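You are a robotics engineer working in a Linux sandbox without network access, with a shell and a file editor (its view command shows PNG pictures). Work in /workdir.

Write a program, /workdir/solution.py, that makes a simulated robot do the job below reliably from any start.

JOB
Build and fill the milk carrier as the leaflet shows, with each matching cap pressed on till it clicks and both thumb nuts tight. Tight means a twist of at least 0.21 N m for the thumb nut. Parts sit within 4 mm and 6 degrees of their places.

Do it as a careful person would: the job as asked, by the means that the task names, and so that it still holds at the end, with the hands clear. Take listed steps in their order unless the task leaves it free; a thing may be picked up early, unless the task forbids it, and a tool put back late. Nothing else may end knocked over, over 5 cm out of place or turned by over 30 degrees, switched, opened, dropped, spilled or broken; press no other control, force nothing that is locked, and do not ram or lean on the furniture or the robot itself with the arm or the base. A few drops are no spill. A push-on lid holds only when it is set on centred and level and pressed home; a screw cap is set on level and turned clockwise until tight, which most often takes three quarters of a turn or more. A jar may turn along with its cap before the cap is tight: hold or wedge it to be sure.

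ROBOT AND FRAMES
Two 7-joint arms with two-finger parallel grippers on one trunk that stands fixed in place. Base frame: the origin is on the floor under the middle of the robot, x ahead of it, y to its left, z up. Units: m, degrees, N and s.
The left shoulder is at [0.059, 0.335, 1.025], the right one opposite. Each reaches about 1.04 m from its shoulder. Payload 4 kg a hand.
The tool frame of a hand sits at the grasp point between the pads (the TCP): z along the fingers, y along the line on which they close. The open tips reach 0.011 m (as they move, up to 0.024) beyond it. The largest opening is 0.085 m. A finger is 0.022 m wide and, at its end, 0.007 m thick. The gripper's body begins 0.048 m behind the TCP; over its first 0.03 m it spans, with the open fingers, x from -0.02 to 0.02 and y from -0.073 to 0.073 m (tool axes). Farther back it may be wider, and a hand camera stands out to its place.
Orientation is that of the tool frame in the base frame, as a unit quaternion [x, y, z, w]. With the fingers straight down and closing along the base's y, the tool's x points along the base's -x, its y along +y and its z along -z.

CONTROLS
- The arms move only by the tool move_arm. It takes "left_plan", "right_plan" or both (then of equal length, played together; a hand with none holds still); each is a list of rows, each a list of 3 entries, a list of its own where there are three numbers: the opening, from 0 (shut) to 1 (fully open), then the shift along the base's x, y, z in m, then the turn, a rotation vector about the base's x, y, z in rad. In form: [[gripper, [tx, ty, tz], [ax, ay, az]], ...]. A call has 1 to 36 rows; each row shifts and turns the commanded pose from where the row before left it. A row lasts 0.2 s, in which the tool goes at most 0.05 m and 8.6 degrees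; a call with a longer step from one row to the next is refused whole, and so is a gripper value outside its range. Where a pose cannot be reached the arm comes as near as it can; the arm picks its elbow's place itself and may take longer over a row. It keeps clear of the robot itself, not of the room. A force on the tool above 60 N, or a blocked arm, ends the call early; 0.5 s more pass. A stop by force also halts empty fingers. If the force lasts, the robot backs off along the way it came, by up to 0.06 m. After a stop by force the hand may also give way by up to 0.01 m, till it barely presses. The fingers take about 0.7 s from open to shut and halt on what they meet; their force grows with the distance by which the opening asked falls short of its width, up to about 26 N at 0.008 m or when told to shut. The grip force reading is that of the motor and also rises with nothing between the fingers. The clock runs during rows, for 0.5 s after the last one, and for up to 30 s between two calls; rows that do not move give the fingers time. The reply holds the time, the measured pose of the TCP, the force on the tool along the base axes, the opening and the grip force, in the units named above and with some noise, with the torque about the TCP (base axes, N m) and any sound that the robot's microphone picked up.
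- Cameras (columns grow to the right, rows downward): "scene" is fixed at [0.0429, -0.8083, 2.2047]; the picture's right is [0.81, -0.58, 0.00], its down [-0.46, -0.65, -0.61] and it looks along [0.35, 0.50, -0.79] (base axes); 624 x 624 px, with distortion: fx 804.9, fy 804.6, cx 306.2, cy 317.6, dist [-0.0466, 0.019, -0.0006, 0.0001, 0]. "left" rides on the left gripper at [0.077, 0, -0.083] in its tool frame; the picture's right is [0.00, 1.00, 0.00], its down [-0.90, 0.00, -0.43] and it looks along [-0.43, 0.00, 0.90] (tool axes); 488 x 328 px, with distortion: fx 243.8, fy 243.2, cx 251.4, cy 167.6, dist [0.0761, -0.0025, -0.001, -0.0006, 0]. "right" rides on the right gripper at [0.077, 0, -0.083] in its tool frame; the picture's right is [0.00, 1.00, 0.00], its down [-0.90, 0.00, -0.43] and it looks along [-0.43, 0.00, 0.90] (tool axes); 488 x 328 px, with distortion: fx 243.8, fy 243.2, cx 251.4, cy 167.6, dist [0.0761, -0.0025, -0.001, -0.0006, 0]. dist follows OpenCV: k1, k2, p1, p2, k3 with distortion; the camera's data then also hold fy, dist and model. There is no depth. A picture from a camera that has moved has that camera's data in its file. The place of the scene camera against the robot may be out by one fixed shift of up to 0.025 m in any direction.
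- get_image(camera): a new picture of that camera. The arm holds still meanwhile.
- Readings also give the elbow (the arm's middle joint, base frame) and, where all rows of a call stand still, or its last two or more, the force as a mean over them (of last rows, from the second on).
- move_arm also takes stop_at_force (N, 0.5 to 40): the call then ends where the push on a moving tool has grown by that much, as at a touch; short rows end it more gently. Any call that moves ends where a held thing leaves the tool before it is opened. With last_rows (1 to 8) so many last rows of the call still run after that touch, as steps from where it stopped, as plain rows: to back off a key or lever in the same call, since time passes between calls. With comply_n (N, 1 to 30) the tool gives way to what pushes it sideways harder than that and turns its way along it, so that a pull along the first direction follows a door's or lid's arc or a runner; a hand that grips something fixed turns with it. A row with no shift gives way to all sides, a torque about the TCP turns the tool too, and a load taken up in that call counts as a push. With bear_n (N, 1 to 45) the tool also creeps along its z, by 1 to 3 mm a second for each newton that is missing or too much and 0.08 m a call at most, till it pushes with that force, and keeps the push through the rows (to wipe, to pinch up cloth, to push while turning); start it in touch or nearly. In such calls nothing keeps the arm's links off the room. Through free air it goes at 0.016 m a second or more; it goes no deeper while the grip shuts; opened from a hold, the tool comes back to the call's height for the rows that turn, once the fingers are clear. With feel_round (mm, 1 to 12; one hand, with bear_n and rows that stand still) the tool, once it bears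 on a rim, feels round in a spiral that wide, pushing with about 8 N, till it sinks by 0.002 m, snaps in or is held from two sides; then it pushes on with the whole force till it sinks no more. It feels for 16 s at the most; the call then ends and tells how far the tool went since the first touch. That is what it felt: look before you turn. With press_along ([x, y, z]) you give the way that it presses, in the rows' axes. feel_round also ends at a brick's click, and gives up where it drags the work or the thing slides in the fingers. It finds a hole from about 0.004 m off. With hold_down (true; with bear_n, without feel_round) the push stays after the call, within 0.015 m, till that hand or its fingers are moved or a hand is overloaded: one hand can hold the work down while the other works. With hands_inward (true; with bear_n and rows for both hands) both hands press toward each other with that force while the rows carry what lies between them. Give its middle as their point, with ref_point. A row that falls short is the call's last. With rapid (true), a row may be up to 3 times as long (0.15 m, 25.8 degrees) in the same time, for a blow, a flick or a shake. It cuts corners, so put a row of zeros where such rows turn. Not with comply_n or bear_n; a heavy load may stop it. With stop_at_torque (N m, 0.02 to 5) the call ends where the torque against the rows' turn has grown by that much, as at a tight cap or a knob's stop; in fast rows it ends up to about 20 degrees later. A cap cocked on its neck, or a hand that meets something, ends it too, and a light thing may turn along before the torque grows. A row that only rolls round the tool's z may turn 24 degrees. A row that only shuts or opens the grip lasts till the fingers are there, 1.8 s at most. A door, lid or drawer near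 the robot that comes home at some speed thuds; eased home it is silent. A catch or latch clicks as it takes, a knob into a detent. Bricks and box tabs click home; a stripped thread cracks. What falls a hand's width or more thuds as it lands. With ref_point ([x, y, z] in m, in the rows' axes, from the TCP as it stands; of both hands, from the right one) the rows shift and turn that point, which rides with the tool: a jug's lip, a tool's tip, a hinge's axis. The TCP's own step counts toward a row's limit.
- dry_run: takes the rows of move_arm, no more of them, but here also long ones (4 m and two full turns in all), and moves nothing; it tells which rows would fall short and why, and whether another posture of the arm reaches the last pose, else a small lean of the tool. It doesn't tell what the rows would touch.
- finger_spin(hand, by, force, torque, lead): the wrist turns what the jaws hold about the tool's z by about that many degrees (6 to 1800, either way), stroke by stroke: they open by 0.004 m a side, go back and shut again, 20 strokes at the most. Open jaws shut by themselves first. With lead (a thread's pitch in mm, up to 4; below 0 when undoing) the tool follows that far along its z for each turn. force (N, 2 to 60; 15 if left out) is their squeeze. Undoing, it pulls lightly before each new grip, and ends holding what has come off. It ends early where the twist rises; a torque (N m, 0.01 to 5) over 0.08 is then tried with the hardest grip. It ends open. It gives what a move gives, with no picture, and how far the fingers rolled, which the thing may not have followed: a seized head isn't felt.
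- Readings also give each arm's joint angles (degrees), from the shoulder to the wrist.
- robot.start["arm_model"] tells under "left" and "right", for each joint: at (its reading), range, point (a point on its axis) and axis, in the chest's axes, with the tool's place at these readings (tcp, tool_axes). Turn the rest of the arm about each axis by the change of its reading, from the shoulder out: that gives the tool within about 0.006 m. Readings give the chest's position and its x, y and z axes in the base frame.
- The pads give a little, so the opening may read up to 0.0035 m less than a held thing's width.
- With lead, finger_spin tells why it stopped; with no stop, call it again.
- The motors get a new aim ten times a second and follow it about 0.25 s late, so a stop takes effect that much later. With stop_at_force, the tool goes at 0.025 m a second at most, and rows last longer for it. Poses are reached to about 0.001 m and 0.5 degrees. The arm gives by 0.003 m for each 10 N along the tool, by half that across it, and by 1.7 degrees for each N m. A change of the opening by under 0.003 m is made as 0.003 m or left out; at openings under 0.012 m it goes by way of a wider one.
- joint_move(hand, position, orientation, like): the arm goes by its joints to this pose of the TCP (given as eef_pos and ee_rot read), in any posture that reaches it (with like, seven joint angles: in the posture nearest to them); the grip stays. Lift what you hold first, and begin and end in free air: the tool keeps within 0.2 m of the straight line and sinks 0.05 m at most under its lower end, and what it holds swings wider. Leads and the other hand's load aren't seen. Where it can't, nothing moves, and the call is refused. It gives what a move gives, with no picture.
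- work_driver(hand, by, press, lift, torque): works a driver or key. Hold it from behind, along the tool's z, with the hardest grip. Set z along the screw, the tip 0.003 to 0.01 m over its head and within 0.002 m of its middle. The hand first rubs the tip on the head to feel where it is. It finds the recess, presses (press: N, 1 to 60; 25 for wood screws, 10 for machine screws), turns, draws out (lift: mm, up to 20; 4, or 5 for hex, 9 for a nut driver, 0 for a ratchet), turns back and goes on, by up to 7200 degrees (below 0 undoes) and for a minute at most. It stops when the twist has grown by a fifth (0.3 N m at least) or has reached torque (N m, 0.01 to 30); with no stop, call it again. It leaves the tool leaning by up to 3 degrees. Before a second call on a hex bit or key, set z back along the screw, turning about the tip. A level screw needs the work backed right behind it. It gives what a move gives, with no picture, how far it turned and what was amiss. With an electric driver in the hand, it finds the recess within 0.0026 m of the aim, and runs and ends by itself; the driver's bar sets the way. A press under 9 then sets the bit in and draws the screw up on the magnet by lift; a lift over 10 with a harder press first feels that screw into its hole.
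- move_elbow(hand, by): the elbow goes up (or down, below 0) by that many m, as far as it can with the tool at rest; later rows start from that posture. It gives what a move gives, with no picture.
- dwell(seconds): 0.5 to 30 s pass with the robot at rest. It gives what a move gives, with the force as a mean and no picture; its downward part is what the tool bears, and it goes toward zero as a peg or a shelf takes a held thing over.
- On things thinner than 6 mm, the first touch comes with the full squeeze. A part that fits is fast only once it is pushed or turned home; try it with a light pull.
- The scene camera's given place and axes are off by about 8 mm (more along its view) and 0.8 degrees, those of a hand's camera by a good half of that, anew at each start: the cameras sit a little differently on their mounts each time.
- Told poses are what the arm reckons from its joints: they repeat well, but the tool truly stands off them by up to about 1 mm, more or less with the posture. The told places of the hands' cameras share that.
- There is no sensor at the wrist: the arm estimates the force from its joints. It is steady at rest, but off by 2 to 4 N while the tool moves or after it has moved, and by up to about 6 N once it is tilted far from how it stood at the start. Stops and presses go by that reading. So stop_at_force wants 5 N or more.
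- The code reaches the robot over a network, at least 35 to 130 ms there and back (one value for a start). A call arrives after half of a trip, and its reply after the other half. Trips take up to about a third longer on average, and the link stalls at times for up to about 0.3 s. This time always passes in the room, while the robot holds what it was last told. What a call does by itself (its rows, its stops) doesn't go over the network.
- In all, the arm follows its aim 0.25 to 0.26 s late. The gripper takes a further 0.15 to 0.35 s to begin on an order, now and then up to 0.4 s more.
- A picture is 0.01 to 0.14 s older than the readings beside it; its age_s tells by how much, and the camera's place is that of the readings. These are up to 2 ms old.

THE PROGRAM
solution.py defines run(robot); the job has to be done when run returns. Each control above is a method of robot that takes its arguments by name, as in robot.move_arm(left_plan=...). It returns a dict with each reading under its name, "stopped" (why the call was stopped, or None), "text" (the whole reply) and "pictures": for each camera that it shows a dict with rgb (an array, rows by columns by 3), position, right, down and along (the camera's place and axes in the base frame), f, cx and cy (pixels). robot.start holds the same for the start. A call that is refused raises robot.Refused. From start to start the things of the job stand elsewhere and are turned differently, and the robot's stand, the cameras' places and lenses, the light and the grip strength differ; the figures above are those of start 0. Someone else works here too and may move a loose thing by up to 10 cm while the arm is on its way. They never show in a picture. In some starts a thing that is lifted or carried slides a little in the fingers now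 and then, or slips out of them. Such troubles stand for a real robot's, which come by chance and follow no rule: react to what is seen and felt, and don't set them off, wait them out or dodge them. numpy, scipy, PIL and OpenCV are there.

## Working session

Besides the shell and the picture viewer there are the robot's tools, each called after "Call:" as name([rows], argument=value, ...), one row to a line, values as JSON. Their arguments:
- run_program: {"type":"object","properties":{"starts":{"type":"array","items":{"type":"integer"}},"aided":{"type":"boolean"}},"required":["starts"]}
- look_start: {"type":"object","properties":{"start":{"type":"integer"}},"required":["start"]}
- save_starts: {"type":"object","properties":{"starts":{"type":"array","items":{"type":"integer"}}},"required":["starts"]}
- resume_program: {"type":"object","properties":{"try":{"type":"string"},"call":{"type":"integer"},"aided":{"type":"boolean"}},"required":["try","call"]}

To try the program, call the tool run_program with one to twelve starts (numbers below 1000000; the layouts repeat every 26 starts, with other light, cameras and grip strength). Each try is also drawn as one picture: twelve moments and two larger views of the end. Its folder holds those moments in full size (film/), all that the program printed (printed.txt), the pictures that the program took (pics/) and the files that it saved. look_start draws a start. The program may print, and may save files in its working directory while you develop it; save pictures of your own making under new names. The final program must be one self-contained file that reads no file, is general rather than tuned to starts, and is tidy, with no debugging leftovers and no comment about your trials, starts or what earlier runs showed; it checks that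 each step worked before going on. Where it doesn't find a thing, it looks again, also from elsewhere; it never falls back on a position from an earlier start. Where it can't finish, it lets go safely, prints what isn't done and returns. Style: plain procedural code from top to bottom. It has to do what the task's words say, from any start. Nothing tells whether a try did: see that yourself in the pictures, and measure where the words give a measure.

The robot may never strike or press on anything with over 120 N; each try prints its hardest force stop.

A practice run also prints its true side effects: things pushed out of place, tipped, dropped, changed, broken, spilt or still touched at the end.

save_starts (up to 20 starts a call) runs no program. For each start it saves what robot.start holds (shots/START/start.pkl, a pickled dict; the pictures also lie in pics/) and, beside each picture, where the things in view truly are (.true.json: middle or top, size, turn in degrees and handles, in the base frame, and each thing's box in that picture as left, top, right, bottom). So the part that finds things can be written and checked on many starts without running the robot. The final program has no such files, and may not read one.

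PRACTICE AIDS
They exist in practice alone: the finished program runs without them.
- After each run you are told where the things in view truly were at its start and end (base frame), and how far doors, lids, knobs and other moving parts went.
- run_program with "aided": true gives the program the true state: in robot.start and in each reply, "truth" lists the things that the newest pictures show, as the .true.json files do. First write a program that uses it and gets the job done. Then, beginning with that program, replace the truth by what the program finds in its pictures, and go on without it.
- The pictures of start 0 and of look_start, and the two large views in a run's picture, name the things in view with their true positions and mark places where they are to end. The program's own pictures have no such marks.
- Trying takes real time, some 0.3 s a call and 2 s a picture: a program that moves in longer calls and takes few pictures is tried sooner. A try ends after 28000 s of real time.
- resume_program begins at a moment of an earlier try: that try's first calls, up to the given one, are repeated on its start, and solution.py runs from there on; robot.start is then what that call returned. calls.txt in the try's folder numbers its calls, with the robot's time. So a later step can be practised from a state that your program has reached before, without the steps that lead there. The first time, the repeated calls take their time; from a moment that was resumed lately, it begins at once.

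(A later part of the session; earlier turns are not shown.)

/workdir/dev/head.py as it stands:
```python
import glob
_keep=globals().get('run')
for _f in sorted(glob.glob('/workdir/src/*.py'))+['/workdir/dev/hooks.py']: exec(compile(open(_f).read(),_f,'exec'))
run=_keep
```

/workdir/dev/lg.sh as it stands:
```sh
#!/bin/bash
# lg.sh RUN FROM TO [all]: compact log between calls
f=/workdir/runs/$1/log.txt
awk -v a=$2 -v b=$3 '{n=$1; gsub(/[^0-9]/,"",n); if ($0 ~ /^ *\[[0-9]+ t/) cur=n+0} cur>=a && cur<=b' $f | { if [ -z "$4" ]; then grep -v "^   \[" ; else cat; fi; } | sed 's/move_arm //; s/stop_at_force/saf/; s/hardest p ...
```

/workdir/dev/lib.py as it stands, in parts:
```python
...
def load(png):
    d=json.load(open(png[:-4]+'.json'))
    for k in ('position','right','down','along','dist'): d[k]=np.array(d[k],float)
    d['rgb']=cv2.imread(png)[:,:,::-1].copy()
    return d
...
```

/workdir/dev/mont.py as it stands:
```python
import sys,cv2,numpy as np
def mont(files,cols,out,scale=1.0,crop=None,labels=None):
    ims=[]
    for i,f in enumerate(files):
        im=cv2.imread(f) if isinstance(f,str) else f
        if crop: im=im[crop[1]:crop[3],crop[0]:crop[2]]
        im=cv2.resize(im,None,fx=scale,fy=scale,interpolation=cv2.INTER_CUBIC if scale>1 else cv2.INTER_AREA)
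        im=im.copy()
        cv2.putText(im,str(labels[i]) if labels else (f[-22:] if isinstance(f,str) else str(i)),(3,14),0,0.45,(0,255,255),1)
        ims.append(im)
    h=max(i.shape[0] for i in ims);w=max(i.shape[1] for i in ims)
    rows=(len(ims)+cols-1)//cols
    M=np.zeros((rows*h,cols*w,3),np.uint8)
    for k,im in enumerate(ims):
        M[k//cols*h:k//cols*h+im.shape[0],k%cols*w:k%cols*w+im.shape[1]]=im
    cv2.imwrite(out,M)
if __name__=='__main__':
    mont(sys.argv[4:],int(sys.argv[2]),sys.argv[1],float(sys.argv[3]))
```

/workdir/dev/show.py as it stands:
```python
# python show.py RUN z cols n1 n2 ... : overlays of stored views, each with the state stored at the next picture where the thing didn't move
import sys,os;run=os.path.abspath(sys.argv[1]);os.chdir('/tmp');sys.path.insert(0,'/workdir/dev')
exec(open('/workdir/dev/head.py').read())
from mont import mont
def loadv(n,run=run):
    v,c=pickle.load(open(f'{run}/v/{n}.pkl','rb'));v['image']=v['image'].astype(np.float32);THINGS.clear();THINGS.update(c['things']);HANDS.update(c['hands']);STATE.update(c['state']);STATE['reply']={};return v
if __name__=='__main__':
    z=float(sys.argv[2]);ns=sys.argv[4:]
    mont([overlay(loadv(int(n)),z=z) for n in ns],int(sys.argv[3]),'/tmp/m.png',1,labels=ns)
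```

```bash
cd /workdir; bash dev/lg.sh 040_start21 187 194 a | cut -c1-150; bash dev/lg.sh 040_start21 202 212 a | cut -c1-150;bash dev/lg.sh 040_start21 223 252 a | cut -c1-170; bash dev/lg.sh 040_start10 208 217 a | cut -c1-150;  bash dev/lg.sh 040_start10 229 270 a | cut -c1-150
```

```text
[187 t414 p58] leans [('short divider 1',3),('side board 1',-11),('side board 2',-9)]
[187 t414 p58] LOOKED end board 2 True merit 0.23 [626.3,529.1,771.3] rot[-59.5,-100.8,93] views 54 58 37s
[187 t414 p58] SET ASIDE end board 2
[187 t414 p58] plan aside end board 2 ['left','right'] 16s
[187 t414 p58] TAKE end board 2 left 2.7 grip [40,-17,-13] rot[-69.3,69.3,69.3] to pass
   [188 t446] left 5 {} pos[603.5,569.8,937.2] F[0.8,0.1,-2.2] op43.5 j[-27,37,-1,75,-6,59,-6]   
   [190 t447] left 4 {} pos[603.7,569.9,823.9] F[0,-0.8,-1.5] op43.5 j[-28,45,-1,83,-6,43,-4]   
[191 t447 p60] align end board 2 [60] 0.003 share 0.48 d [-1.8,0.6,-2.4] rot[0,-0.2,0]
[191 t447 p60] FIND AGAIN end board 2
   [192 t451] left 13 {} pos[523.3,477.4,1002.1] F[-0.1,-1.3,-2.6] op0 j[-21,17,-3,96,1,52,-1]   
   [194 t454] left 13 {} pos[568.2,529.1,1006.6] F[0.4,-0.3,-1.2] op0 j[-17,35,16,66,-16,82,-74]   
[202 t465 p65] leans [('short divider 1',3),('side board 1',-11),('side board 2',-9)]
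[202 t465 p65] LOOKED end board 2 True merit 0.22 [626,528.5,770.8] rot[-59.9,-100.1,93.6] views 61 65 40s
[202 t465 p65] took False
[202 t465 p65] plan aside end board 2 ['left','right'] 15s
[202 t465 p65] TAKE end board 2 left 2.7 grip [40,-17,-13] rot[-69.3,69.3,69.3] to pass
   [203 t496] left 5 {} pos[603.6,570.7,937.1] F[0.3,-1.9,-2] op42.9 j[-29,38,-2,74,-6,60,-6]   
   [205 t498] left 4 {} pos[603.3,570,823.2] F[1,-1.5,-1.7] op42.9 j[-30,46,-4,82,-5,44,-5]   
[206 t498 p67] align end board 2 [67] 0.003 share 0.53 d [2.7,0,-2.9] rot[0,0,0]
   [207 t501] left 10 {'saf': 8} pos[611.7,573.3,784.2] F[0.7,-1.3,-2] op42.9 j[-29,50,-4,82,-5,40,-4]   
   [208 t502] left 2 {} pos[611.6,573.5,784.5] F[1.3,-0.7,-0.1] op0 j[-29,50,-4,82,-5,40,-4]   
   [209 t504] left 2 {} pos[611.4,573.5,784.6] F[0,-0.4,-1.3] op30.8 j[-29,50,-4,82,-5,40,-4]   
   [210 t505] left 5 {} pos[604.5,574.2,823.3] F[1.3,-0.6,-2.4] op30.8 j[-30,46,-4,82,-5,44,-5]   
   [211 t509] left 15 {} pos[523.6,480.7,1002.8] F[1.1,-0.9,-1] op0 j[-21,17,-4,96,1,52,0]   
[223 t525 p72] leans [('short divider 1',3),('side board 1',-11),('side board 2',-9)]
[223 t525 p72] LOOKED end board 2 True merit 0.22 [623.5,523.5,770.5] rot[-64.8,-94.2,88.6] views 68 72 33s
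[223 t525 p72] took False
[223 t525 p72] plan aside end board 2 ['left'] 4s
[223 t525 p72] TAKE end board 2 left 5.6 grip [48.1,0,171.3] rot[166.3,0,-68.9] to [723.1,141.1,752] rot[0,0,89.9]
[223 t525 p72] route 5.6s
   [224 t556] joint_move left 0 {'hand': 'left','like': [-21,53,-10,31,8,106,-2]} pos[625.2,513,1004.3] F[-0.6,-1.8,0.5] op0 j[-20,53,-9,31,7,106,-2]   
   [225 t557] joint_move left 0 {'hand': 'left','like': [-22,54,-18,31,14,106,-4]} pos[625.3,512.7,1004.1] F[-0.8,-2,0.4] op0 j[-22,54,-16,31,12,106,-4]   
   [226 t558] joint_move left 0 {'hand': 'left','like': [-24,55,-26,31,20,107,-6]} pos[625.3,512.6,1004.4] F[-0.6,-2.2,0.8] op0 j[-24,55,-24,31,18,107,-6]   
   [227 t559] joint_move left 0 {'hand': 'left','like': [-26,56,-33,30,25,108,-8]} pos[625.3,512.6,1004.2] F[-0.3,-2.4,0.5] op0 j[-25,55,-30,31,23,107,-7]   
   [228 t560] joint_move left 0 {'hand': 'left','like': [-27,57,-41,30,31,109,-10]} pos[625.3,512.7,1004.2] F[-0.5,-2,-0.2] op0 j[-26,56,-36,30,28,108,-9]   
   [229 t563] left 12 {} pos[486.2,385.8,1014.1] F[0.1,-0.8,-1.1] op30 j[-49,15,-45,102,6,54,-35]   
   [230 t564] joint_move left 0 {'hand': 'left','like': [-54,16,-52,102,9,54,-38]} pos[486.3,385.4,1013.8] F[-0.6,-1.1,-1.5] op30 j[-50,15,-47,102,8,54,-36]   
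   [231 t568] left 12 {} pos[370.9,542.1,1060.5] F[0.9,2.5,-3] op30 j[-131,45,-73,123,-42,46,35]  stopped in row 12 
   [232 t568] left 3 {} pos[370.1,540.3,1064.3] F[1.6,1.9,-2.9] op30 j[-131,44,-74,123,-43,47,34]  stopped in row 3 (left hand): the arm was blocked; the commanded pose i
[232 t568 p72] route 2.2s
   [233 t572] joint_move left 0 {'hand': 'left','like': [-130,41,-69,123,-47,51,39]} pos[369.4,539.1,1064.5] F[1.2,1.4,-2.5] op30 j[-129,40,-68,123,-48,52,40]   {'the lef
   [234 t573] joint_move left 0 {'hand': 'left','like': [-128,37,-63,123,-51,55,43]} pos[370,537.1,1064.6] F[0.8,1.3,-2.8] op30 j[-126,36,-62,123,-52,56,44]   {'the left 
   [235 t574] joint_move left 0 {'hand': 'left','like': [-125,33,-57,123,-55,59,47]} pos[370.4,535.6,1064.8] F[0.6,0.8,-2.5] op30 j[-124,33,-56,123,-55,60,47]   {'the lef
   [236 t575] joint_move left 0 {'hand': 'left','like': [-121,30,-51,123,-57,63,50]} pos[370.6,535.6,1065.3] F[0.2,0.4,-2.7] op30 j[-122,31,-54,123,-56,61,48]   {'the lef
   [237 t578] left 9 {} pos[379.4,553.3,1144.3] F[0,1.5,-2.5] op30 j[-128,30,-58,126,-70,68,56]  stopped in row 8 (left hand): the arm was blocked; the commanded pose is 
   [238 t579] left 3 {} pos[378.5,560.7,1157.9] F[1.3,1.5,-1.7] op30 j[-128,29,-57,123,-69,70,51]  stopped in row 3 (left hand): the arm was blocked (hand on something ou
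   [239 t581] joint_move left 0 {'hand': 'left','like': [-125,26,-51,123,-71,75,53]} pos[378.5,560.6,1158.4] F[0,2.5,-2.1] op30 j[-123,25,-48,123,-72,76,53]   {'the left 
   [240 t582] joint_move left 0 {'hand': 'left','like': [-120,23,-43,123,-73,79,54]} pos[378.4,560.4,1158.4] F[0.2,2.2,-2] op30 j[-121,24,-46,123,-72,77,53]   {'the left 
   [241 t583] joint_move left 0 {'hand': 'left','like': [-114,22,-36,123,-74,82,55]} pos[378.7,559.7,1157.7] F[0.7,2.3,-2.4] op30 j[-112,21,-33,123,-74,83,55]   {'the lef
   [242 t584] joint_move left 0 {'hand': 'left','like': [-109,20,-29,123,-75,85,56]} pos[378.7,559.6,1157.8] F[0.6,2.3,-2.3] op30 j[-110,21,-31,124,-74,84,56]   {'the lef
   [243 t585] joint_move left 0 {'hand': 'left','like': [-103,19,-21,123,-75,88,56]} pos[378.8,559.4,1158.1] F[0.4,2.3,-2.4] op30 j[-102,19,-20,124,-76,88,57]   {'the lef
   [244 t586] joint_move left 0 {'hand': 'left','like': [-97,18,-14,124,-76,91,57]} pos[378.7,559.2,1158.1] F[0.4,2.2,-2.4] op30 j[-99,18,-16,124,-76,90,57]   {'the left 
   [245 t587] joint_move left 0 {'hand': 'left','like': [-91,18,-6,124,-77,93,58]} pos[378.6,559.3,1158.6] F[0.5,1.9,-2.9] op30 j[-90,18,-5,124,-77,93,58]   {'the left wr
   [246 t588] joint_move left 0 {'hand': 'left','like': [-85,17,1,124,-77,95,58]} pos[378.5,558.9,1158.9] F[0.6,2,-3] op30 j[-85,17,1,124,-77,95,58]   {'the left wrist le
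   [247 t589] joint_move left 0 {'hand': 'left','like': [-79,17,9,124,-78,98,59]} pos[378.6,558.5,1159.6] F[0.7,2.1,-3.1] op30 j[-79,17,8,124,-78,98,59]   {'the left wris
   [248 t590] joint_move left 0 {'hand': 'left','like': [-73,18,17,125,-78,100,59]} pos[378.5,558.3,1160] F[1.4,2.6,-2.6] op30 j[-72,17,17,125,-78,100,59]   {'the left wr
   [249 t591] joint_move left 0 {'hand': 'left','like': [-67,18,24,125,-79,103,60]} pos[378.5,558.4,1160] F[1,2.3,-1.3] op30 j[-67,18,23,125,-79,102,60]   {'the left wris
   [250 t593] left 5 {} pos[381,552.2,1160.2] F[0.9,2.3,-1] op30 j[-67,16,23,127,-79,101,60]  stopped in row 3 (left hand): the arm was blocked (hand on something outsid 
   [251 t594] left 3 {} pos[381.7,563.2,1175.4] F[0.7,2.2,-1] op30 j[-67,16,23,124,-80,102,55]  stopped in row 3 (left hand): the arm was blocked (hand on something outsi
[251 t594 p72] TROUBLE the left arm was held up: stopped in row 3 (left hand): the arm was blocked (hand on something outside); the commanded pose is now the measured one
[251 t594 p72] CHECKPOINT 251 trouble
[208 t489 p65] leans []
[208 t489 p65] LOOKED end board 2 True merit 0.16 [671.7,336.6,779.1] rot[-101.9,-0.1,0.1] views 61 65 41s
[208 t489 p65] plan aside end board 2 ['left','right'] 13s
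[208 t489 p65] TAKE end board 2 left 1.9 grip [-40,-17,-13] rot[-69.3,69.3,69.3] to pass
   [209 t521] left 10 {} pos[632.1,335.3,933.7] F[0.3,0.9,-1.5] op43.1 j[-5,42,4,67,-15,73,102]   
   [211 t523] left 4 {} pos[631.1,335.2,837.2] F[-0.2,-0.5,-0.6] op43.1 j[-5,48,4,75,-17,60,106]   
[212 t523 p67] align end board 2 [67] 0.003 share 0.40 d [-0.1,-0.1,0.3] rot[0,0,0]
   [213 t526] left 10 {'saf': 8} pos[631.6,327.4,798.3] F[0,0.2,-0.1] op43.1 j[-5,51,3,77,-17,56,106]   
   [214 t527] left 2 {} pos[631.5,327.2,799.4] F[0.6,-0.2,1.1] op0 j[-5,50,3,77,-17,55,107]   
   [215 t529] left 2 {} pos[631.5,327.5,798.6] F[0.6,-0.3,-0.3] op30.8 j[-5,50,3,77,-17,55,107]   
   [216 t530] left 5 {} pos[631.8,336.1,837.9] F[0.1,0.4,-2.1] op30.8 j[-6,47,3,75,-16,60,106]   
   [217 t534] left 12 {} pos[605.3,359.7,990.1] F[0,0.1,-2.4] op0 j[8,29,23,82,-20,64,56]   
[229 t550 p72] leans []
[229 t550 p72] LOOKED end board 2 True merit 0.14 [650.8,333.3,770.2] rot[-95.5,4.4,-4] views 68 72 39s
[229 t550 p72] took False
[229 t550 p72] plan aside end board 2 ['left','right'] 13s
[229 t550 p72] TAKE end board 2 left 3.3 grip [-40,-21,-13] rot[-69.3,-69.3,-69.3] to pass
   [230 t584] left 15 {} pos[610.1,329.7,933.1] F[-0.9,-0.8,-0.6] op42.9 j[19,43,43,74,-34,77,-60]   
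   [232 t585] left 4 {} pos[610.1,329.7,831.9] F[-0.1,1,-0.7] op42.9 j[18,49,39,81,-38,64,-55]   
[233 t585 p74] align end board 2 [74] 0.003 share 0.51 d [0.2,-0.1,0.8] rot[0,0.4,0]
   [234 t588] left 10 {'saf': 8} pos[610,327.2,792.6] F[-0.1,0.7,-0.6] op42.9 j[18,53,38,83,-41,60,-52]   
   [235 t590] left 2 {} pos[610.1,327.2,792.8] F[0,0.8,-0.6] op24 j[18,53,38,83,-41,60,-52]   
   [236 t591] left 4 {'saf': 20} pos[610.6,326.4,812.5] F[-0.2,0.8,-2.3] op24 j[18,51,39,82,-40,62,-53]   
[236 t591 p74] took True
[236 t591 p74] HAND OVER end board 2 right at [576.5,-82.3,817.6] rot[-45.9,-102.7,115.5] grip [16.8,0,135.1] rot[173.9,0,46.6]
   [237 t600] left 36 {} pos[611.6,92.9,1023.4] F[0.1,-0.1,-2.2] op24 j[34,43,21,49,-8,89,14]   
   [238 t607] left 28 {} pos[613,-91.7,845.4] F[-0.5,1.2,-1.6] op24 j[34,55,-3,57,-1,57,91]   
[239 t607 p75] route 6.3s
   [240 t616] right 12 {} pos[441.7,-379.3,995.4] F[-0.7,-2.1,2] op29.9 j[5,36,15,74,-1,101,-58]   
   [241 t619] right 12 {} pos[394.7,-303.8,878] F[-3,-2.4,-0.4] op29.9 j[-17,62,13,85,-38,108,-89]   
   [242 t622] right 9 {} pos[477.2,-219.9,827.4] F[1.6,-2.7,1.5] op29.9 j[-24,68,4,106,-71,88,-87]   
   [243 t624] right 10 {'saf': 8} pos[482.9,-180.6,822] F[2.1,-3.7,0.1] op29.9 j[-21,68,2,108,-76,84,-86]   
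   [244 t626] right 2 {} pos[482.9,-180.8,821.6] F[3.1,-3.2,0.6] op9.9 j[-21,68,2,108,-76,85,-86]   
   [245 t627] left 2 {} pos[613.7,-92.2,846] F[0.2,1.2,-0.6] op31.2 j[34,55,-3,57,-1,57,91]   
   [246 t629] left 5 {} pos[608.5,-85,885.2] F[-0.2,0.3,-1.4] op31.2 j[34,52,-3,56,-1,61,91]   
[246 t629 p75] handed True
[246 t629 p75] PUT DOWN [583.7,180.9,752] rot[0,0,89.9]
   [247 t634] left 24 {} pos[466.8,271.2,1039.6] F[-0.4,-0.5,-1.8] op31.2 j[30,15,28,91,-8,75,9]   
   [248 t646] right 36 {} pos[444.5,-46.4,1083.6] F[1.5,-3.5,0.3] op9.9 j[21,21,-6,77,-16,80,-82]   
   [249 t654] right 36 {} pos[510.1,78.7,1024.7] F[1.5,-3.1,-0.6] op9.9 j[16,36,-33,70,2,62,50]   
   [250 t657] right 12 {} pos[583.2,197.6,921.1] F[1.4,-2.4,-0.8] op9.9 j[24,57,-31,51,3,56,51]   
   [252 t659] right 7 {'saf': 8} pos[583.8,197.1,895] F[2.6,-0.9,1.3] op9.9 j[24,59,-31,53,4,53,51]   
   [253 t661] right 5 {'saf': 8} pos[584,197.7,887.3] F[2.9,-2.5,3.6] op9.9 j[24,59,-31,53,4,52,52]   
   [254 t663] right 2 {} pos[583.9,197.6,887.2] F[3.1,-2.4,0.8] op18.5 j[24,59,-31,53,4,52,52]   
   [255 t664] right 5 {} pos[583.8,177.8,920] F[1.7,-4.1,-0.3] op18.5 j[22,56,-32,54,3,55,52]   
   [256 t668] right 12 {} pos[516,-149.1,1001.7] F[2.9,-1,0.1] op18.5 j[9,18,-14,96,1,52,14]   
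   [257 t670] right 11 {} pos[448.4,-474.8,1039.7] F[0.4,-1.8,0.6] op18.5 j[-15,15,8,90,-2,75,3]   
   [258 t672] left 4 {} pos[528.4,196.9,1001.9] F[-0.1,0.2,-0.8] op0 j[34,18,24,97,-10,53,10]   
   [260 t675] left 13 {} pos[602.8,245.7,999.5] F[1.2,0.1,0.1] op0 j[17,41,37,64,-37,91,-57]   
   [262 t678] left 12 {} pos[467.1,271.6,1040.3] F[0.2,-0.1,-0.5] op0 j[28,15,26,91,-7,75,8]   
   [263 t682] right 12 {} pos[412.5,-140.4,946.3] F[3.1,-0.2,1.9] op0 j[56,14,18,115,19,44,-71]   
   [264 t685] right 13 {} pos[402.8,232.4,969] F[3.1,0.2,1.9] op0 j[85,49,18,61,30,69,-100]   
   [265 t688] right 2 {} pos[402.6,232.2,989.6] F[5.4,0.4,0.5] op0 j[57,57,-53,57,82,97,-117]   
   [266 t689] right 2 {} pos[402.5,232.3,989] F[5.4,0.4,0.5] op0 j[57,57,-53,57,82,97,-117]   
   [267 t690] right 2 {} pos[402.5,232.3,989.1] F[5.4,0.4,0.5] op0 j[57,57,-53,57,82,97,-117]   
   [268 t691] right 2 {} pos[402.6,232.3,989.2] F[5.4,0.5,0.6] op0 j[57,57,-53,57,82,97,-117]   
   [269 t692] right 2 {} pos[402.5,232.3,989.1] F[5.4,0.4,0.5] op0 j[57,57,-53,57,82,97,-117]   
[269 t692 p78] TROUBLE the right arm was held up: fell short
[269 t692 p78] CHECKPOINT 269 trouble
```

```bash
cd /workdir; bash dev/lg.sh 040_start2 363 376 a | cut -c1-150; echo; bash dev/lg.sh 040_start4 700 719 a | cut -c1-150; echo;  bash dev/lg.sh 040_start13 380 500 | grep -v "align\|route\|leans" | cut -c1-150; bash dev/lg.sh 040_start13 488 500 a | cut -c1-150; python3 dev/show.py runs/040_start2 1.3 3 63 64 65 80 81 82
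```

```text
[363 t868 p101] leans []
[363 t868 p101] LOOKED end board 1 True merit 0.08 [507.9,112.5,852.1] rot[-90.5,103.4,63.1] views 97 101 41s
   [364 t900] left 7 {} pos[462.2,176.1,1024.5] F[0.7,-0.6,-1.2] op0 j[36,12,19,99,-5,61,6]   
   [366 t904] left 13 {} pos[519.9,212.1,1021.3] F[-1,-0.3,-2] op0 j[25,29,35,79,-31,86,-56]   
   [368 t907] left 11 {} pos[466,271.5,1039.7] F[-0.1,1.1,-1.6] op0 j[26,15,24,91,-6,75,7]   
   [369 t910] right 12 {} pos[432.7,-131.2,982.3] F[0.1,0.9,1.1] op0 j[14,17,-36,107,36,59,-88]   
   [370 t912] right 13 {} pos[309.6,155.7,969.8] F[-0.1,-0.1,-0.2] op0 j[67,45,-30,72,55,90,-131]   
   [371 t914] right 2 {} pos[309.8,155.1,990] F[-0.5,-0.3,-0.3] op0 j[70,42,-24,71,50,90,-127]   
   [372 t915] right 3 {} pos[310.2,155,989.4] F[-0.6,-0.3,-0.2] op0 j[70,42,-24,71,50,90,-127]   
   [373 t916] right 2 {} pos[310.7,155.2,1009.8] F[1.4,-1.1,-0.6] op0 j[70,41,-24,69,50,92,-125]   
   [374 t916] right 3 {} pos[310.4,155.3,1009.4] F[1.4,-1,-0.6] op0 j[70,41,-24,69,50,92,-125]   
   [375 t917] right 2 {} pos[310.2,154.8,1030.1] F[0.7,-1.5,1.3] op0 j[71,40,-24,67,50,94,-123]   
[375 t917 p103] TROUBLE the right arm was held up: fell short
[375 t917 p103] CHECKPOINT 375 trouble

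   [700 t1845] left 12 {} pos[844.3,325.7,830.2] F[-1.3,-0.6,-0.8] op70 j[1,60,11,54,-26,43,51]   {'HP': '32 N'}
   [701 t1848] left 12 {} pos[889.2,189.1,831] F[-0.2,0.7,0.4] op70 j[-2,69,-8,42,-29,44,88]   {'HP': '32 N'}
   [702 t1851] left 12 {} pos[793.3,99.5,855.5] F[-0.2,0.7,0.1] op70 j[-10,67,-27,55,-32,47,120]   {'HP': '32 N'}
   [703 t1852] left 2 {} pos[778,97.9,854.1] F[0.9,0.6,-0.6] op70 j[-11,66,-29,60,-32,44,122]   {'HP': '32 N'}
   [705 t1858] right 22 {} pos[762.6,-15.3,901.5] F[3,-1.3,1.9] op84.8 j[2,64,-5,56,-65,61,-46]   {'HP': '32 N'}
   [706 t1860] right 10 {'saf': 8} pos[769.1,18.7,881.1] F[2.5,-3.2,1.5] op84.8 j[6,67,-5,52,-66,58,-47]   {'HP': '32 N'}
   [707 t1862] right 2 {} pos[769.1,18.2,881.3] F[1.8,-3.4,2.4] op70 j[5,67,-5,52,-66,59,-47]   {'HP': '32 N'}
   [708 t1864] left 2 {} pos[778.3,97.5,853.6] F[-0.4,1.5,0.6] op78.8 j[-11,66,-29,60,-32,44,121]   {'HP': '32 N'}
   [709 t1865] left 5 {} pos[767.8,126.5,879.3] F[-0.1,-0.3,0] op78.8 j[-14,62,-28,63,-33,46,122]   {'HP': '32 N'}
[709 t1865 p194] handed True
[709 t1865 p194] HAND OVER side board 2 left at [801,-34.1,789.7] rot[-54.3,26.4,73] grip [-6.3,0,64.6] rot[178.5,0,23.5]
   [710 t1867] joint_move left 0 {'hand': 'left','like': [-12,61,-22,63,-40,48,126]} pos[767,126,879.4] F[-1.1,1,-0.3] op78.8 j[-12,61,-23,63,-39,48,1
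   [711 t1868] joint_move left 0 {'hand': 'left','like': [-9,60,-16,63,-46,50,129]} pos[767.2,126.5,879.1] F[0.6,0.8,-0.1] op78.8 j[-9,60,-16,63,-46,5
   [712 t1873] left 21 {} pos[469.3,320.8,1039.3] F[0.2,-1.3,-0.1] op78.8 j[36,17,47,92,-13,76,15]   {'HP': '32 N'}
   [713 t1879] right 27 {} pos[774,-51.2,879.2] F[-1.2,-2.9,11.1] op70 j[5,58,-8,60,-42,46,25]   {'HP': '32 N'}
   [714 t1880] right 2 {} pos[772.7,-52.8,888.3] F[2.5,-2.2,-1.2] op70 j[6,57,-6,59,-40,48,21]   {'HP': '32 N'}
   [715 t1882] right 4 {} pos[773.9,-52,878.6] F[0.3,-4.4,9.6] op70 j[5,57,-8,61,-42,45,25]   {'HP': '32 N'}
   [716 t1883] right 2 {} pos[772.2,-52.4,887.8] F[2.3,-2.7,-1.4] op70 j[6,56,-6,59,-40,47,22]   {'HP': '32 N'}
   [717 t1884] right 4 {} pos[774.3,-52.1,877.6] F[0.3,-4.6,7.3] op70 j[4,58,-8,60,-42,45,25]   {'HP': '32 N'}
   [718 t1885] right 2 {} pos[772.7,-52,888.4] F[1.8,-1.7,-0.6] op70 j[6,57,-6,59,-40,47,22]   {'HP': '32 N'}
[718 t1885 p194] TROUBLE the right arm was held up: fell short
[718 t1885 p194] CHECKPOINT 718 trouble

[388 t810 p99] DRAG short divider 2 [0.4,9] from [726.3,137.9,745.1] rot[8.5,-0.7,-9.2] top [724.9,129.2,804.4]
[404 t849 p104] TAKE short divider 1 left 18.7 grip [21.9,0,54.6] rot[179.8,0,7.9] to [605.6,-78.1,756] rot[0,0,3.7]
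[411 t864 p106] took True
[412 t868 p106] DROPPED short divider 1 [646.1,95.3,891.9] rot[2.3,0,-6.1] floor [604.4,-60.1,756] rot[0,0,3.7] None
[413 t869 p106] CHECKPOINT 413 dropped
[429 t891 p112] LOOKED short divider 1 True merit 0.41 [643,69.9,747.7] rot[-6.4,93.3,151.6] views 108 112 21s
[429 t891 p112] SET ASIDE short divider 1
[429 t891 p112] plan aside short divider 1 [] 2s
[429 t891 p112] DRAG short divider 1 [-90,0] from [643,69.9,747.7] rot[-6.4,93.3,151.6] top [641.5,95.4,763.8]
[454 t978 p117] LOOKED short divider 1 True merit 0.43 [553.7,62.5,743] rot[-90,-1.4,1.4] views 113 117 21s
[454 t978 p117] plan aside short divider 1 ['left','right'] 5s
[454 t978 p117] TAKE short divider 1 left -10.7 grip [-62.9,-20,30] rot[-89.4,11.8,-11.8] to pass
[477 t1046 p124] LOOKED short divider 1 True merit 0.33 [565.1,57.9,743] rot[-89.6,-10.1,10.1] views 120 124 20s
[477 t1046 p124] took False
[477 t1046 p124] plan aside short divider 1 [] 3s
[477 t1046 p124] DRAG short divider 1 [-21.2,21.2] from [565.1,57.9,743] rot[-89.6,-10.1,10.1] top [558.4,87.2,746]
[500 t1117 p126] TROUBLE the right arm was held up: fell short
[500 t1117 p126] CHECKPOINT 500 trouble
   [488 t1094] joint_move left 0 {'hand': 'left','like': [-2,47,-3,100,-52,46,131]} pos[539.8,145.2,804] F[0.4,-0.7,1.7] op0 j[-3,46,-5,100,-49,45,129
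   [489 t1098] left 18 {} pos[485.4,133.2,944.3] F[0.8,-0.3,-0.4] op0 j[54,21,40,107,-22,44,22]   
   [491 t1102] left 13 {} pos[561.1,157.9,944.6] F[0,-0.6,0.3] op0 j[36,45,52,76,-48,87,-47]   
   [493 t1105] left 11 {} pos[466.6,272.2,1039.9] F[0.9,-0.6,0.5] op0 j[42,18,47,92,-13,76,15]   
   [494 t1108] right 12 {} pos[461.6,-126.7,1009.7] F[-1,0.7,0.3] op0 j[41,18,-10,103,42,63,-90]   
   [495 t1112] right 11 {} pos[386.7,178,929.2] F[-0.3,0.7,-0.1] op0 j[72,50,-10,66,50,81,-117]   
   [496 t1113] right 2 {} pos[385.8,178.4,930.4] F[0.6,1.1,-0.1] op0 j[72,50,-10,66,49,81,-117]   
   [497 t1114] right 2 {} pos[385.9,178.4,930.5] F[0.7,1.1,0] op0 j[72,50,-10,66,49,81,-117]   
   [498 t1115] right 2 {} pos[385.8,178.5,932] F[1,0.9,0.2] op0 j[72,50,-10,66,49,81,-117]   
   [499 t1116] right 2 {} pos[385.8,178.5,932] F[1,0.9,0.1] op0 j[72,50,-10,66,49,81,-117]   
   [500 t1117] right 2 {} pos[385.8,178.5,931.9] F[1,0.8,0.1] op0 j[72,50,-10,66,49,81,-117]   
[500 t1117 p126] TROUBLE the right arm was held up: fell short
[500 t1117 p126] CHECKPOINT 500 trouble
```

View /tmp/m.png

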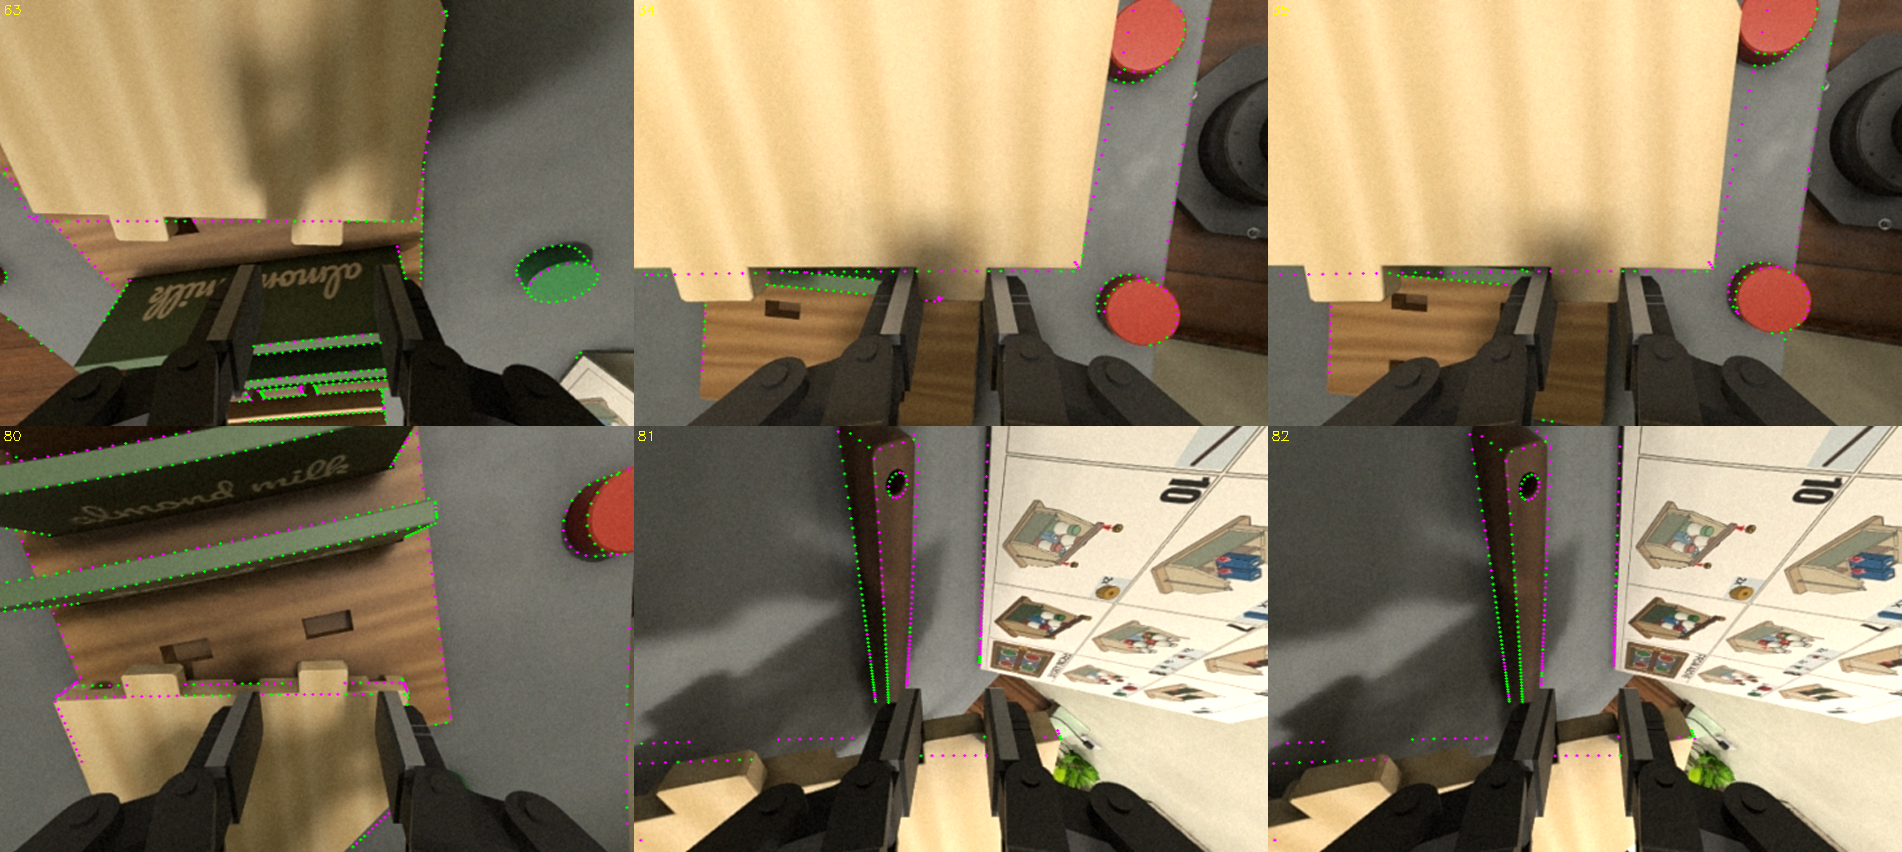

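```bash
cd /workdir; grep -E "^ +\[(231|232|233|237|238|245)" runs/040_start21/log.txt | cut -c1-420; python3 - <<'E'
exec(open('/workdir/dev/off.py').read())
import glob
c=pickle.load(open('/workdir/runs/040_start21/ck/251.pkl','rb'))
print(c['things']['table']['at'].round(3)); print(c['hands']['left']['aim'])
E
cat dev/off.py | head -40; ls runs/040_start21/film
```

```text
   [231 t568] move_arm left 12 {} pos[370.9, 542.1, 1060.5] F[0.9, 2.5, -3.0] op30.0 j[-131, 45, -73, 123, -42, 46, 35] ez1.33 wall 0.14 stopped in row 12 (left hand): the force on the tool passed its limit at 60 {'the left wrist leant on something, up to 21 N': '', 'stops so far': '1, the hardest at 60 N'}
   [232 t568] move_arm left 3 {} pos[370.1, 540.3, 1064.3] F[1.6, 1.9, -2.9] op30.0 j[-131, 44, -74, 123, -43, 47, 34] ez1.33 wall 0.14 stopped in row 3 (left hand): the arm was blocked; the commanded pose is no {'the left wrist leant on something, up to 31 N': '', 'stops so far': '2, the hardest at 60 N'}
   [233 t572] joint_move left 0 {'hand': 'left', 'like': [-130.0, 41.0, -69.0, 123.0, -47.0, 51.0, 39.0]} pos[369.4, 539.1, 1064.5] F[1.2, 1.4, -2.5] op30.0 j[-129, 40, -68, 123, -48, 52, 40] ez1.35 wall 0.15  {'the left wrist leant on something, up to 11 N': '', 'stops so far': '2, the hardest at 60 N'}
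   [237 t578] move_arm left 9 {} pos[379.4, 553.3, 1144.3] F[0.0, 1.5, -2.5] op30.0 j[-128, 30, -58, 126, -70, 68, 56] ez1.39 wall 0.19 stopped in row 8 (left hand): the arm was blocked; the commanded pose is no {'the left wrist leant on something, up to 58 N': '', 'hardest press of base, trunk or arm so far': '56 N', 'stops so far': '3, the hardest at 60 N'}
   [238 t579] move_arm left 3 {} pos[378.5, 560.7, 1157.9] F[1.3, 1.5, -1.7] op30.0 j[-128, 29, -57, 123, -69, 70, 51] ez1.40 wall 0.20 stopped in row 3 (left hand): the arm was blocked (hand on something outsid {'the left wrist leant on something, up to 46 N': '', 'hardest press of base, trunk or arm so far': '56 N', 'stops so far': '4, the hardest at 60 N'}
   [245 t587] joint_move left 0 {'hand': 'left', 'like': [-91.0, 18.0, -6.0, 124.0, -77.0, 93.0, 58.0]} pos[378.6, 559.3, 1158.6] F[0.5, 1.9, -2.9] op30.0 j[-90, 18, -5, 124, -77, 93, 58] ez1.43 wall 0.23  {'the left wrist leant on something, up to 14 N': '', 'hardest press of base, trunk or arm so far': '56 N', 'stops so far': '4, the hardest at 60 N'}
[[ 1.     0.002  0.     0.484]
 [-0.002  1.     0.     0.681]
 [ 0.     0.     1.     0.74 ]
 [ 0.     0.     0.     1.   ]]
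[ 0.3817  0.5632  1.1754  1.2133 -1.5067 -0.1107]
import sys,os;sys.path.insert(0,'/workdir/dev');os.chdir('/tmp')
exec(open('/workdir/dev/head.py').read())
from mont import mont
class R0: start={}
def ck(run,n): restore(R0,f'/workdir/runs/{run}/ck/{n}.pkl')
def loadv(run,n):
    v,c=pickle.load(open(f'/workdir/runs/{run}/v/{n}.pkl','rb'));v['image']=v['image'].astype(np.float32);THINGS.clear();THINGS.update(c['things']);HANDS.update({s:dict(h,hold=h.get('hold') and Hold(*h['hold'])) for s,h in c['hands'].items()});STATE.update(c['state']);STATE['reply']={};return v
def top(extra=(),s=900):
    T=np.linalg.inv(THINGS['table']['at']);im=np.full((int(.62*s),int(1.2*s),3),60,np.uint8)
    def draw(B,col):
        for b in B:
            c=(T@b@np.array(list(itertools.product((-1,1),(-1,1),(-1,1),(1,)))).T).T
            cv2.polylines(im,[cv2.convexHull(np.c_[-c[:,1]*s+20,(.6-c[:,0])*s].astype(np.int32))],True,col,1)
    for n,t in THINGS.items(): draw(boxes_of([n])[:4] if t['kind'] in LOOSE else boxes_of([n]),{'red':(0,0,255),'green':(0,255,0)}.get(t.get('paint'),(255,255,255)))
    for B,col in extra: draw(B,col)
    return im
def fix_old():
    for t in THINGS.values(): t.setdefault('on','floor' if t.get('seated') else None);t.setdefault('doubts',0)
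_lv=loadv
def loadv(run,n): v=_lv(run,n);fix_old();return v
_ck=ck
def ck(run,n): _ck(run,n);fix_old()
00_0s.png
01_28s.png
02_56s.png
03_79s.png
04_109s.png
05_137s.png
06_179s.png
07_227s.png
08_314s.png
09_365s.png
10_524s.png
11_595s.png
```

```bash
cd /workdir; python3 - <<'E'
import cv2,glob,numpy as np
ims=[]
for s in (21,0,4,9,8,13):
    f=sorted(glob.glob(f'/workdir/runs/040_start{s}/pics/*scene.png'))[-1]
    im=cv2.imread(f);cv2.putText(im,str(s),(10,30),0,1,(0,255,255),2);ims.append(im)
cv2.imwrite('/tmp/m.png',np.vstack([np.hstack(ims[:3]),np.hstack(ims[3:])]))
E
```

```text
(no output)
```

View /tmp/m.png

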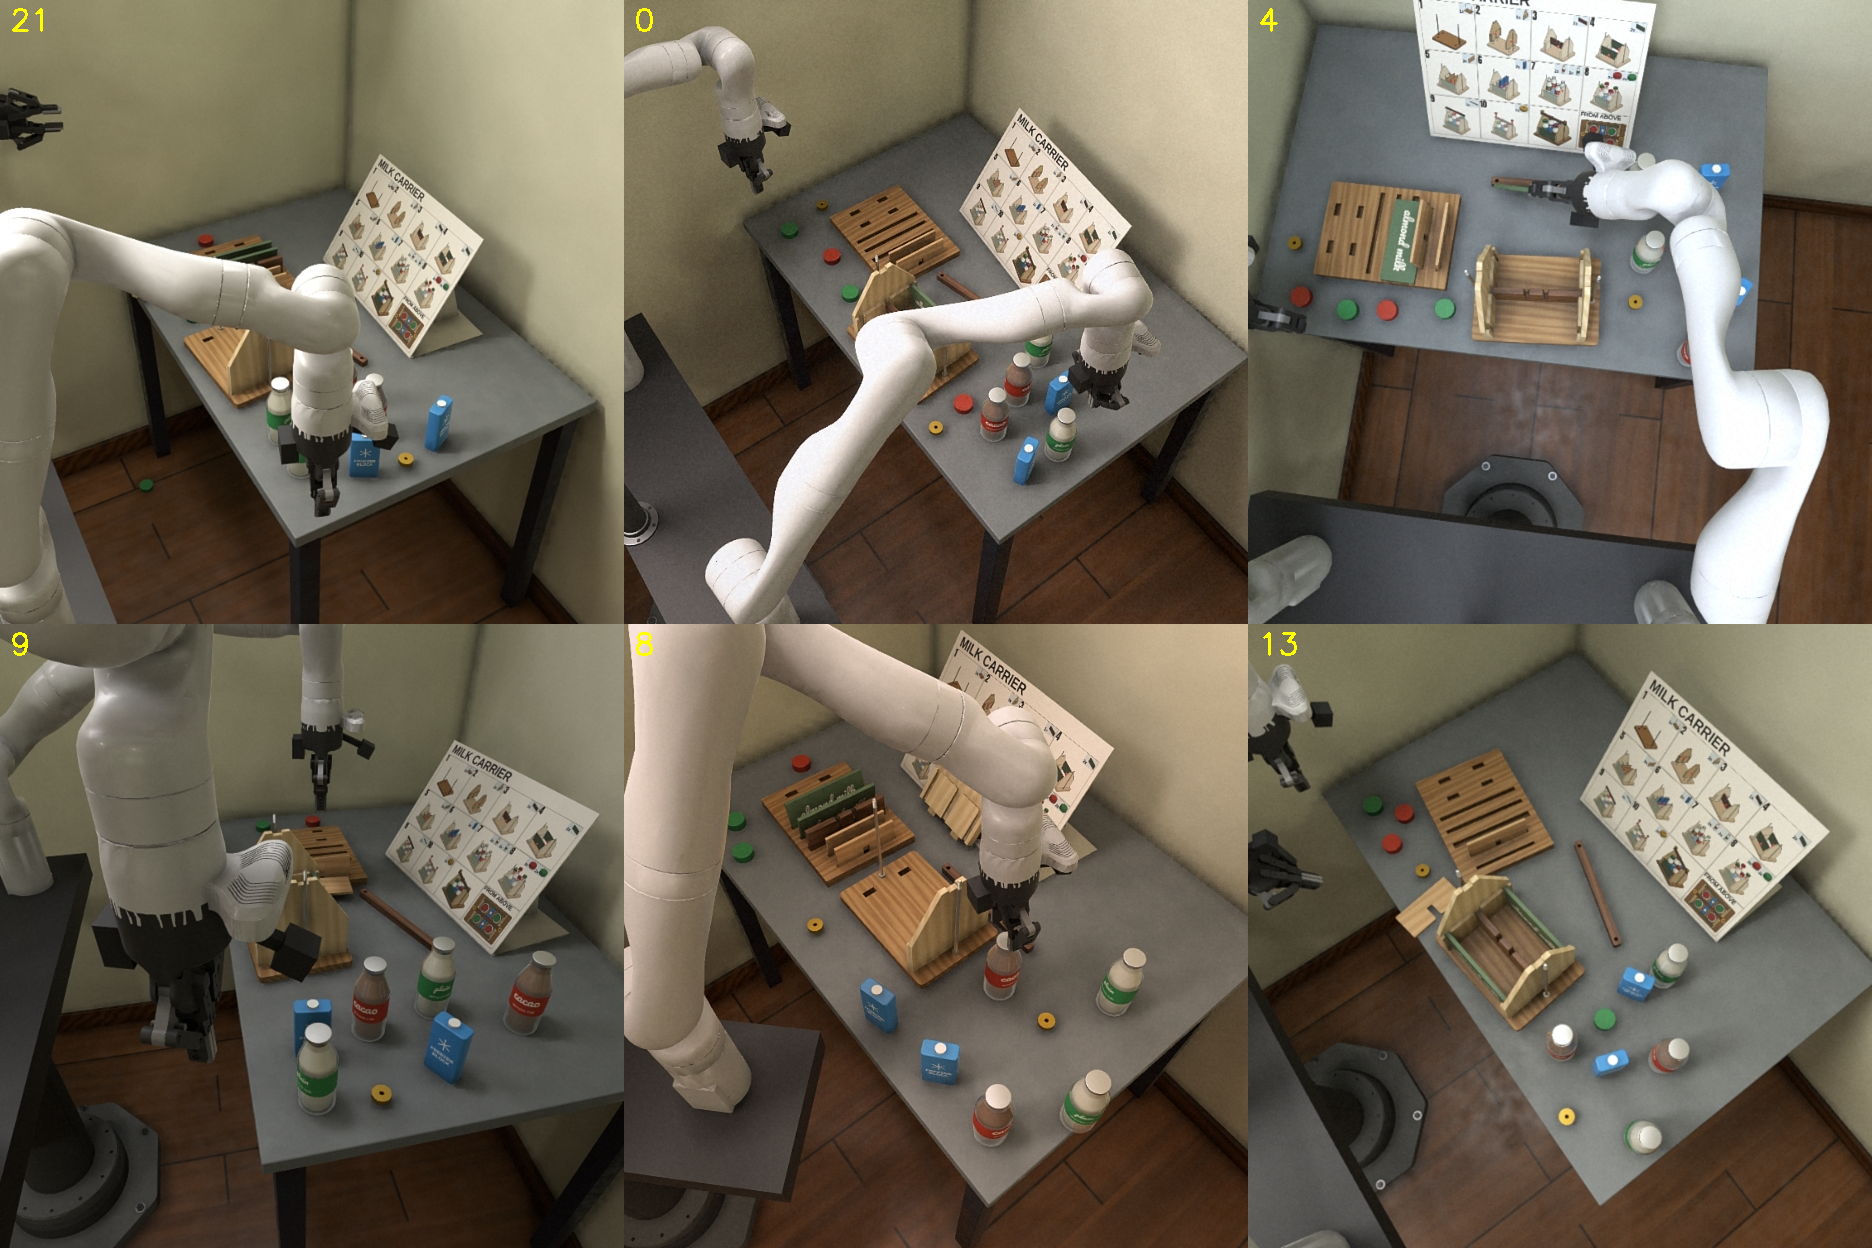

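```bash
cd /workdir; for d in runs/03[3-9]_start*; do if grep -q "^DROP" $d/printed.txt 2>/dev/null; then ok=$(grep -c "torque asked" $d/log.txt); echo "$(basename $d) ok=$ok: $(grep -E "^(DROP|LF|HO|MISS|TROUBLE)" $d/printed.txt | head -7 | cut -c1-46 | sed 's/LF [a-z ]*[0-9]* [0-9]* /LF /' | tr '\n' ';')"; fi; done | cut -c1-230
```

```text
033_start110 ok=3: DROP cap 3 435 z 25;LF 0.19 tilt180 z0;HO True 488;DROP nut 2 622 z 42;LF 0.26 tilt0 z0;
033_start112 ok=3: DROP cap 4 312 z 43;LF 0.17 tilt0 z0;
033_start119 ok=3: DROP bottle 3 42 z 35;LF 0.19 tilt0 z0;
034_start111 ok=3: DROP cap 3 541 z 25;LF 0.20 tilt0 z0;
034_start133 ok=0: DROP long divider 211 z 47;LF 0.19 tilt0 z17;DROP bottle 2 408 z 47;LF 0.12 tilt90 z0;LF 0.15 tilt90 z0;HO True 481;HO True 494;
034_start136 ok=3: DROP nut 1 116 z 30;LF 0.23 tilt38 z0;DROP nut 1 599 z 25;LF 0.27 tilt0 z0;
034_start82 ok=3: DROP side board 1 254 z 60;LF 0.31 tilt0 z17;LF 0.30 tilt7 z4;
036_start140 ok=3: DROP cap 3 437 z 25;LF 0.18 tilt0 z0;
036_start147 ok=3: DROP side board 1 225 z 63;LF 0.27 tilt0 z17;
038_start162 ok=3: DROP nut 1 103 z 23;LF 0.22 tilt0 z0;DROP short divider 2 282 z 96;LF 0.35 tilt0 z19;DROP nut 2 598 z 32;LF 0.24 tilt44 z0;
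038_start163 ok=0: DROP end board 2 259 z 56;LF 0.23 tilt101 z14;LF 0.29 tilt101 z14;TROUBLE 288 the end board could not be moved t;TROUBLE 290 the end board could not be moved t;TROUBLE 291 the end board could not be moved t;TROU
038_start167 ok=3: DROP end board 1 91 z 85;LF 0.20 tilt0 z6;DROP nut 2 509 z 24;LF 0.25 tilt39 z-0;
038_start175 ok=3: DROP side board 2 165 z 76;LF 0.30 tilt9 z4;
038_start177 ok=0: DROP nut 2 95 z 39;LF 0.23 tilt0 z0;MISS 311;LF 0.20 tilt0 z5;MISS 328;LF 0.21 tilt0 z5;TROUBLE 429 the side board could not be seated;
039_start163 ok=3: DROP bottle 4 344 z 176;LF -0.01 none;LF 0.14 tilt0 z0;LF 0.21 tilt0 z0;
039_start177 ok=0: DROP end board 1 133 z 95;LF 0.07 none;LF 0.08 tilt94 z47;LF 0.10 tilt90 z-0;LF 0.11 tilt90 z-0;MISS 224;LF 0.11 tilt90 z-0;
039_start184 ok=0: DROP bottle 2 353 z 51;LF 0.01 none;LF 0.01 none;LF 0.02 none;LF 0.01 none;LF 0.01 none;LF 0.00 none;
039_start185 ok=0: DROP long divider 179 z 139;LF 0.18 tilt90 z17;HO True 216;TROUBLE 283 the side board could not be moved ;TROUBLE 285 the side board could not be moved ;TROUBLE 286 the side board could not be moved ;TROUBLE 287
```

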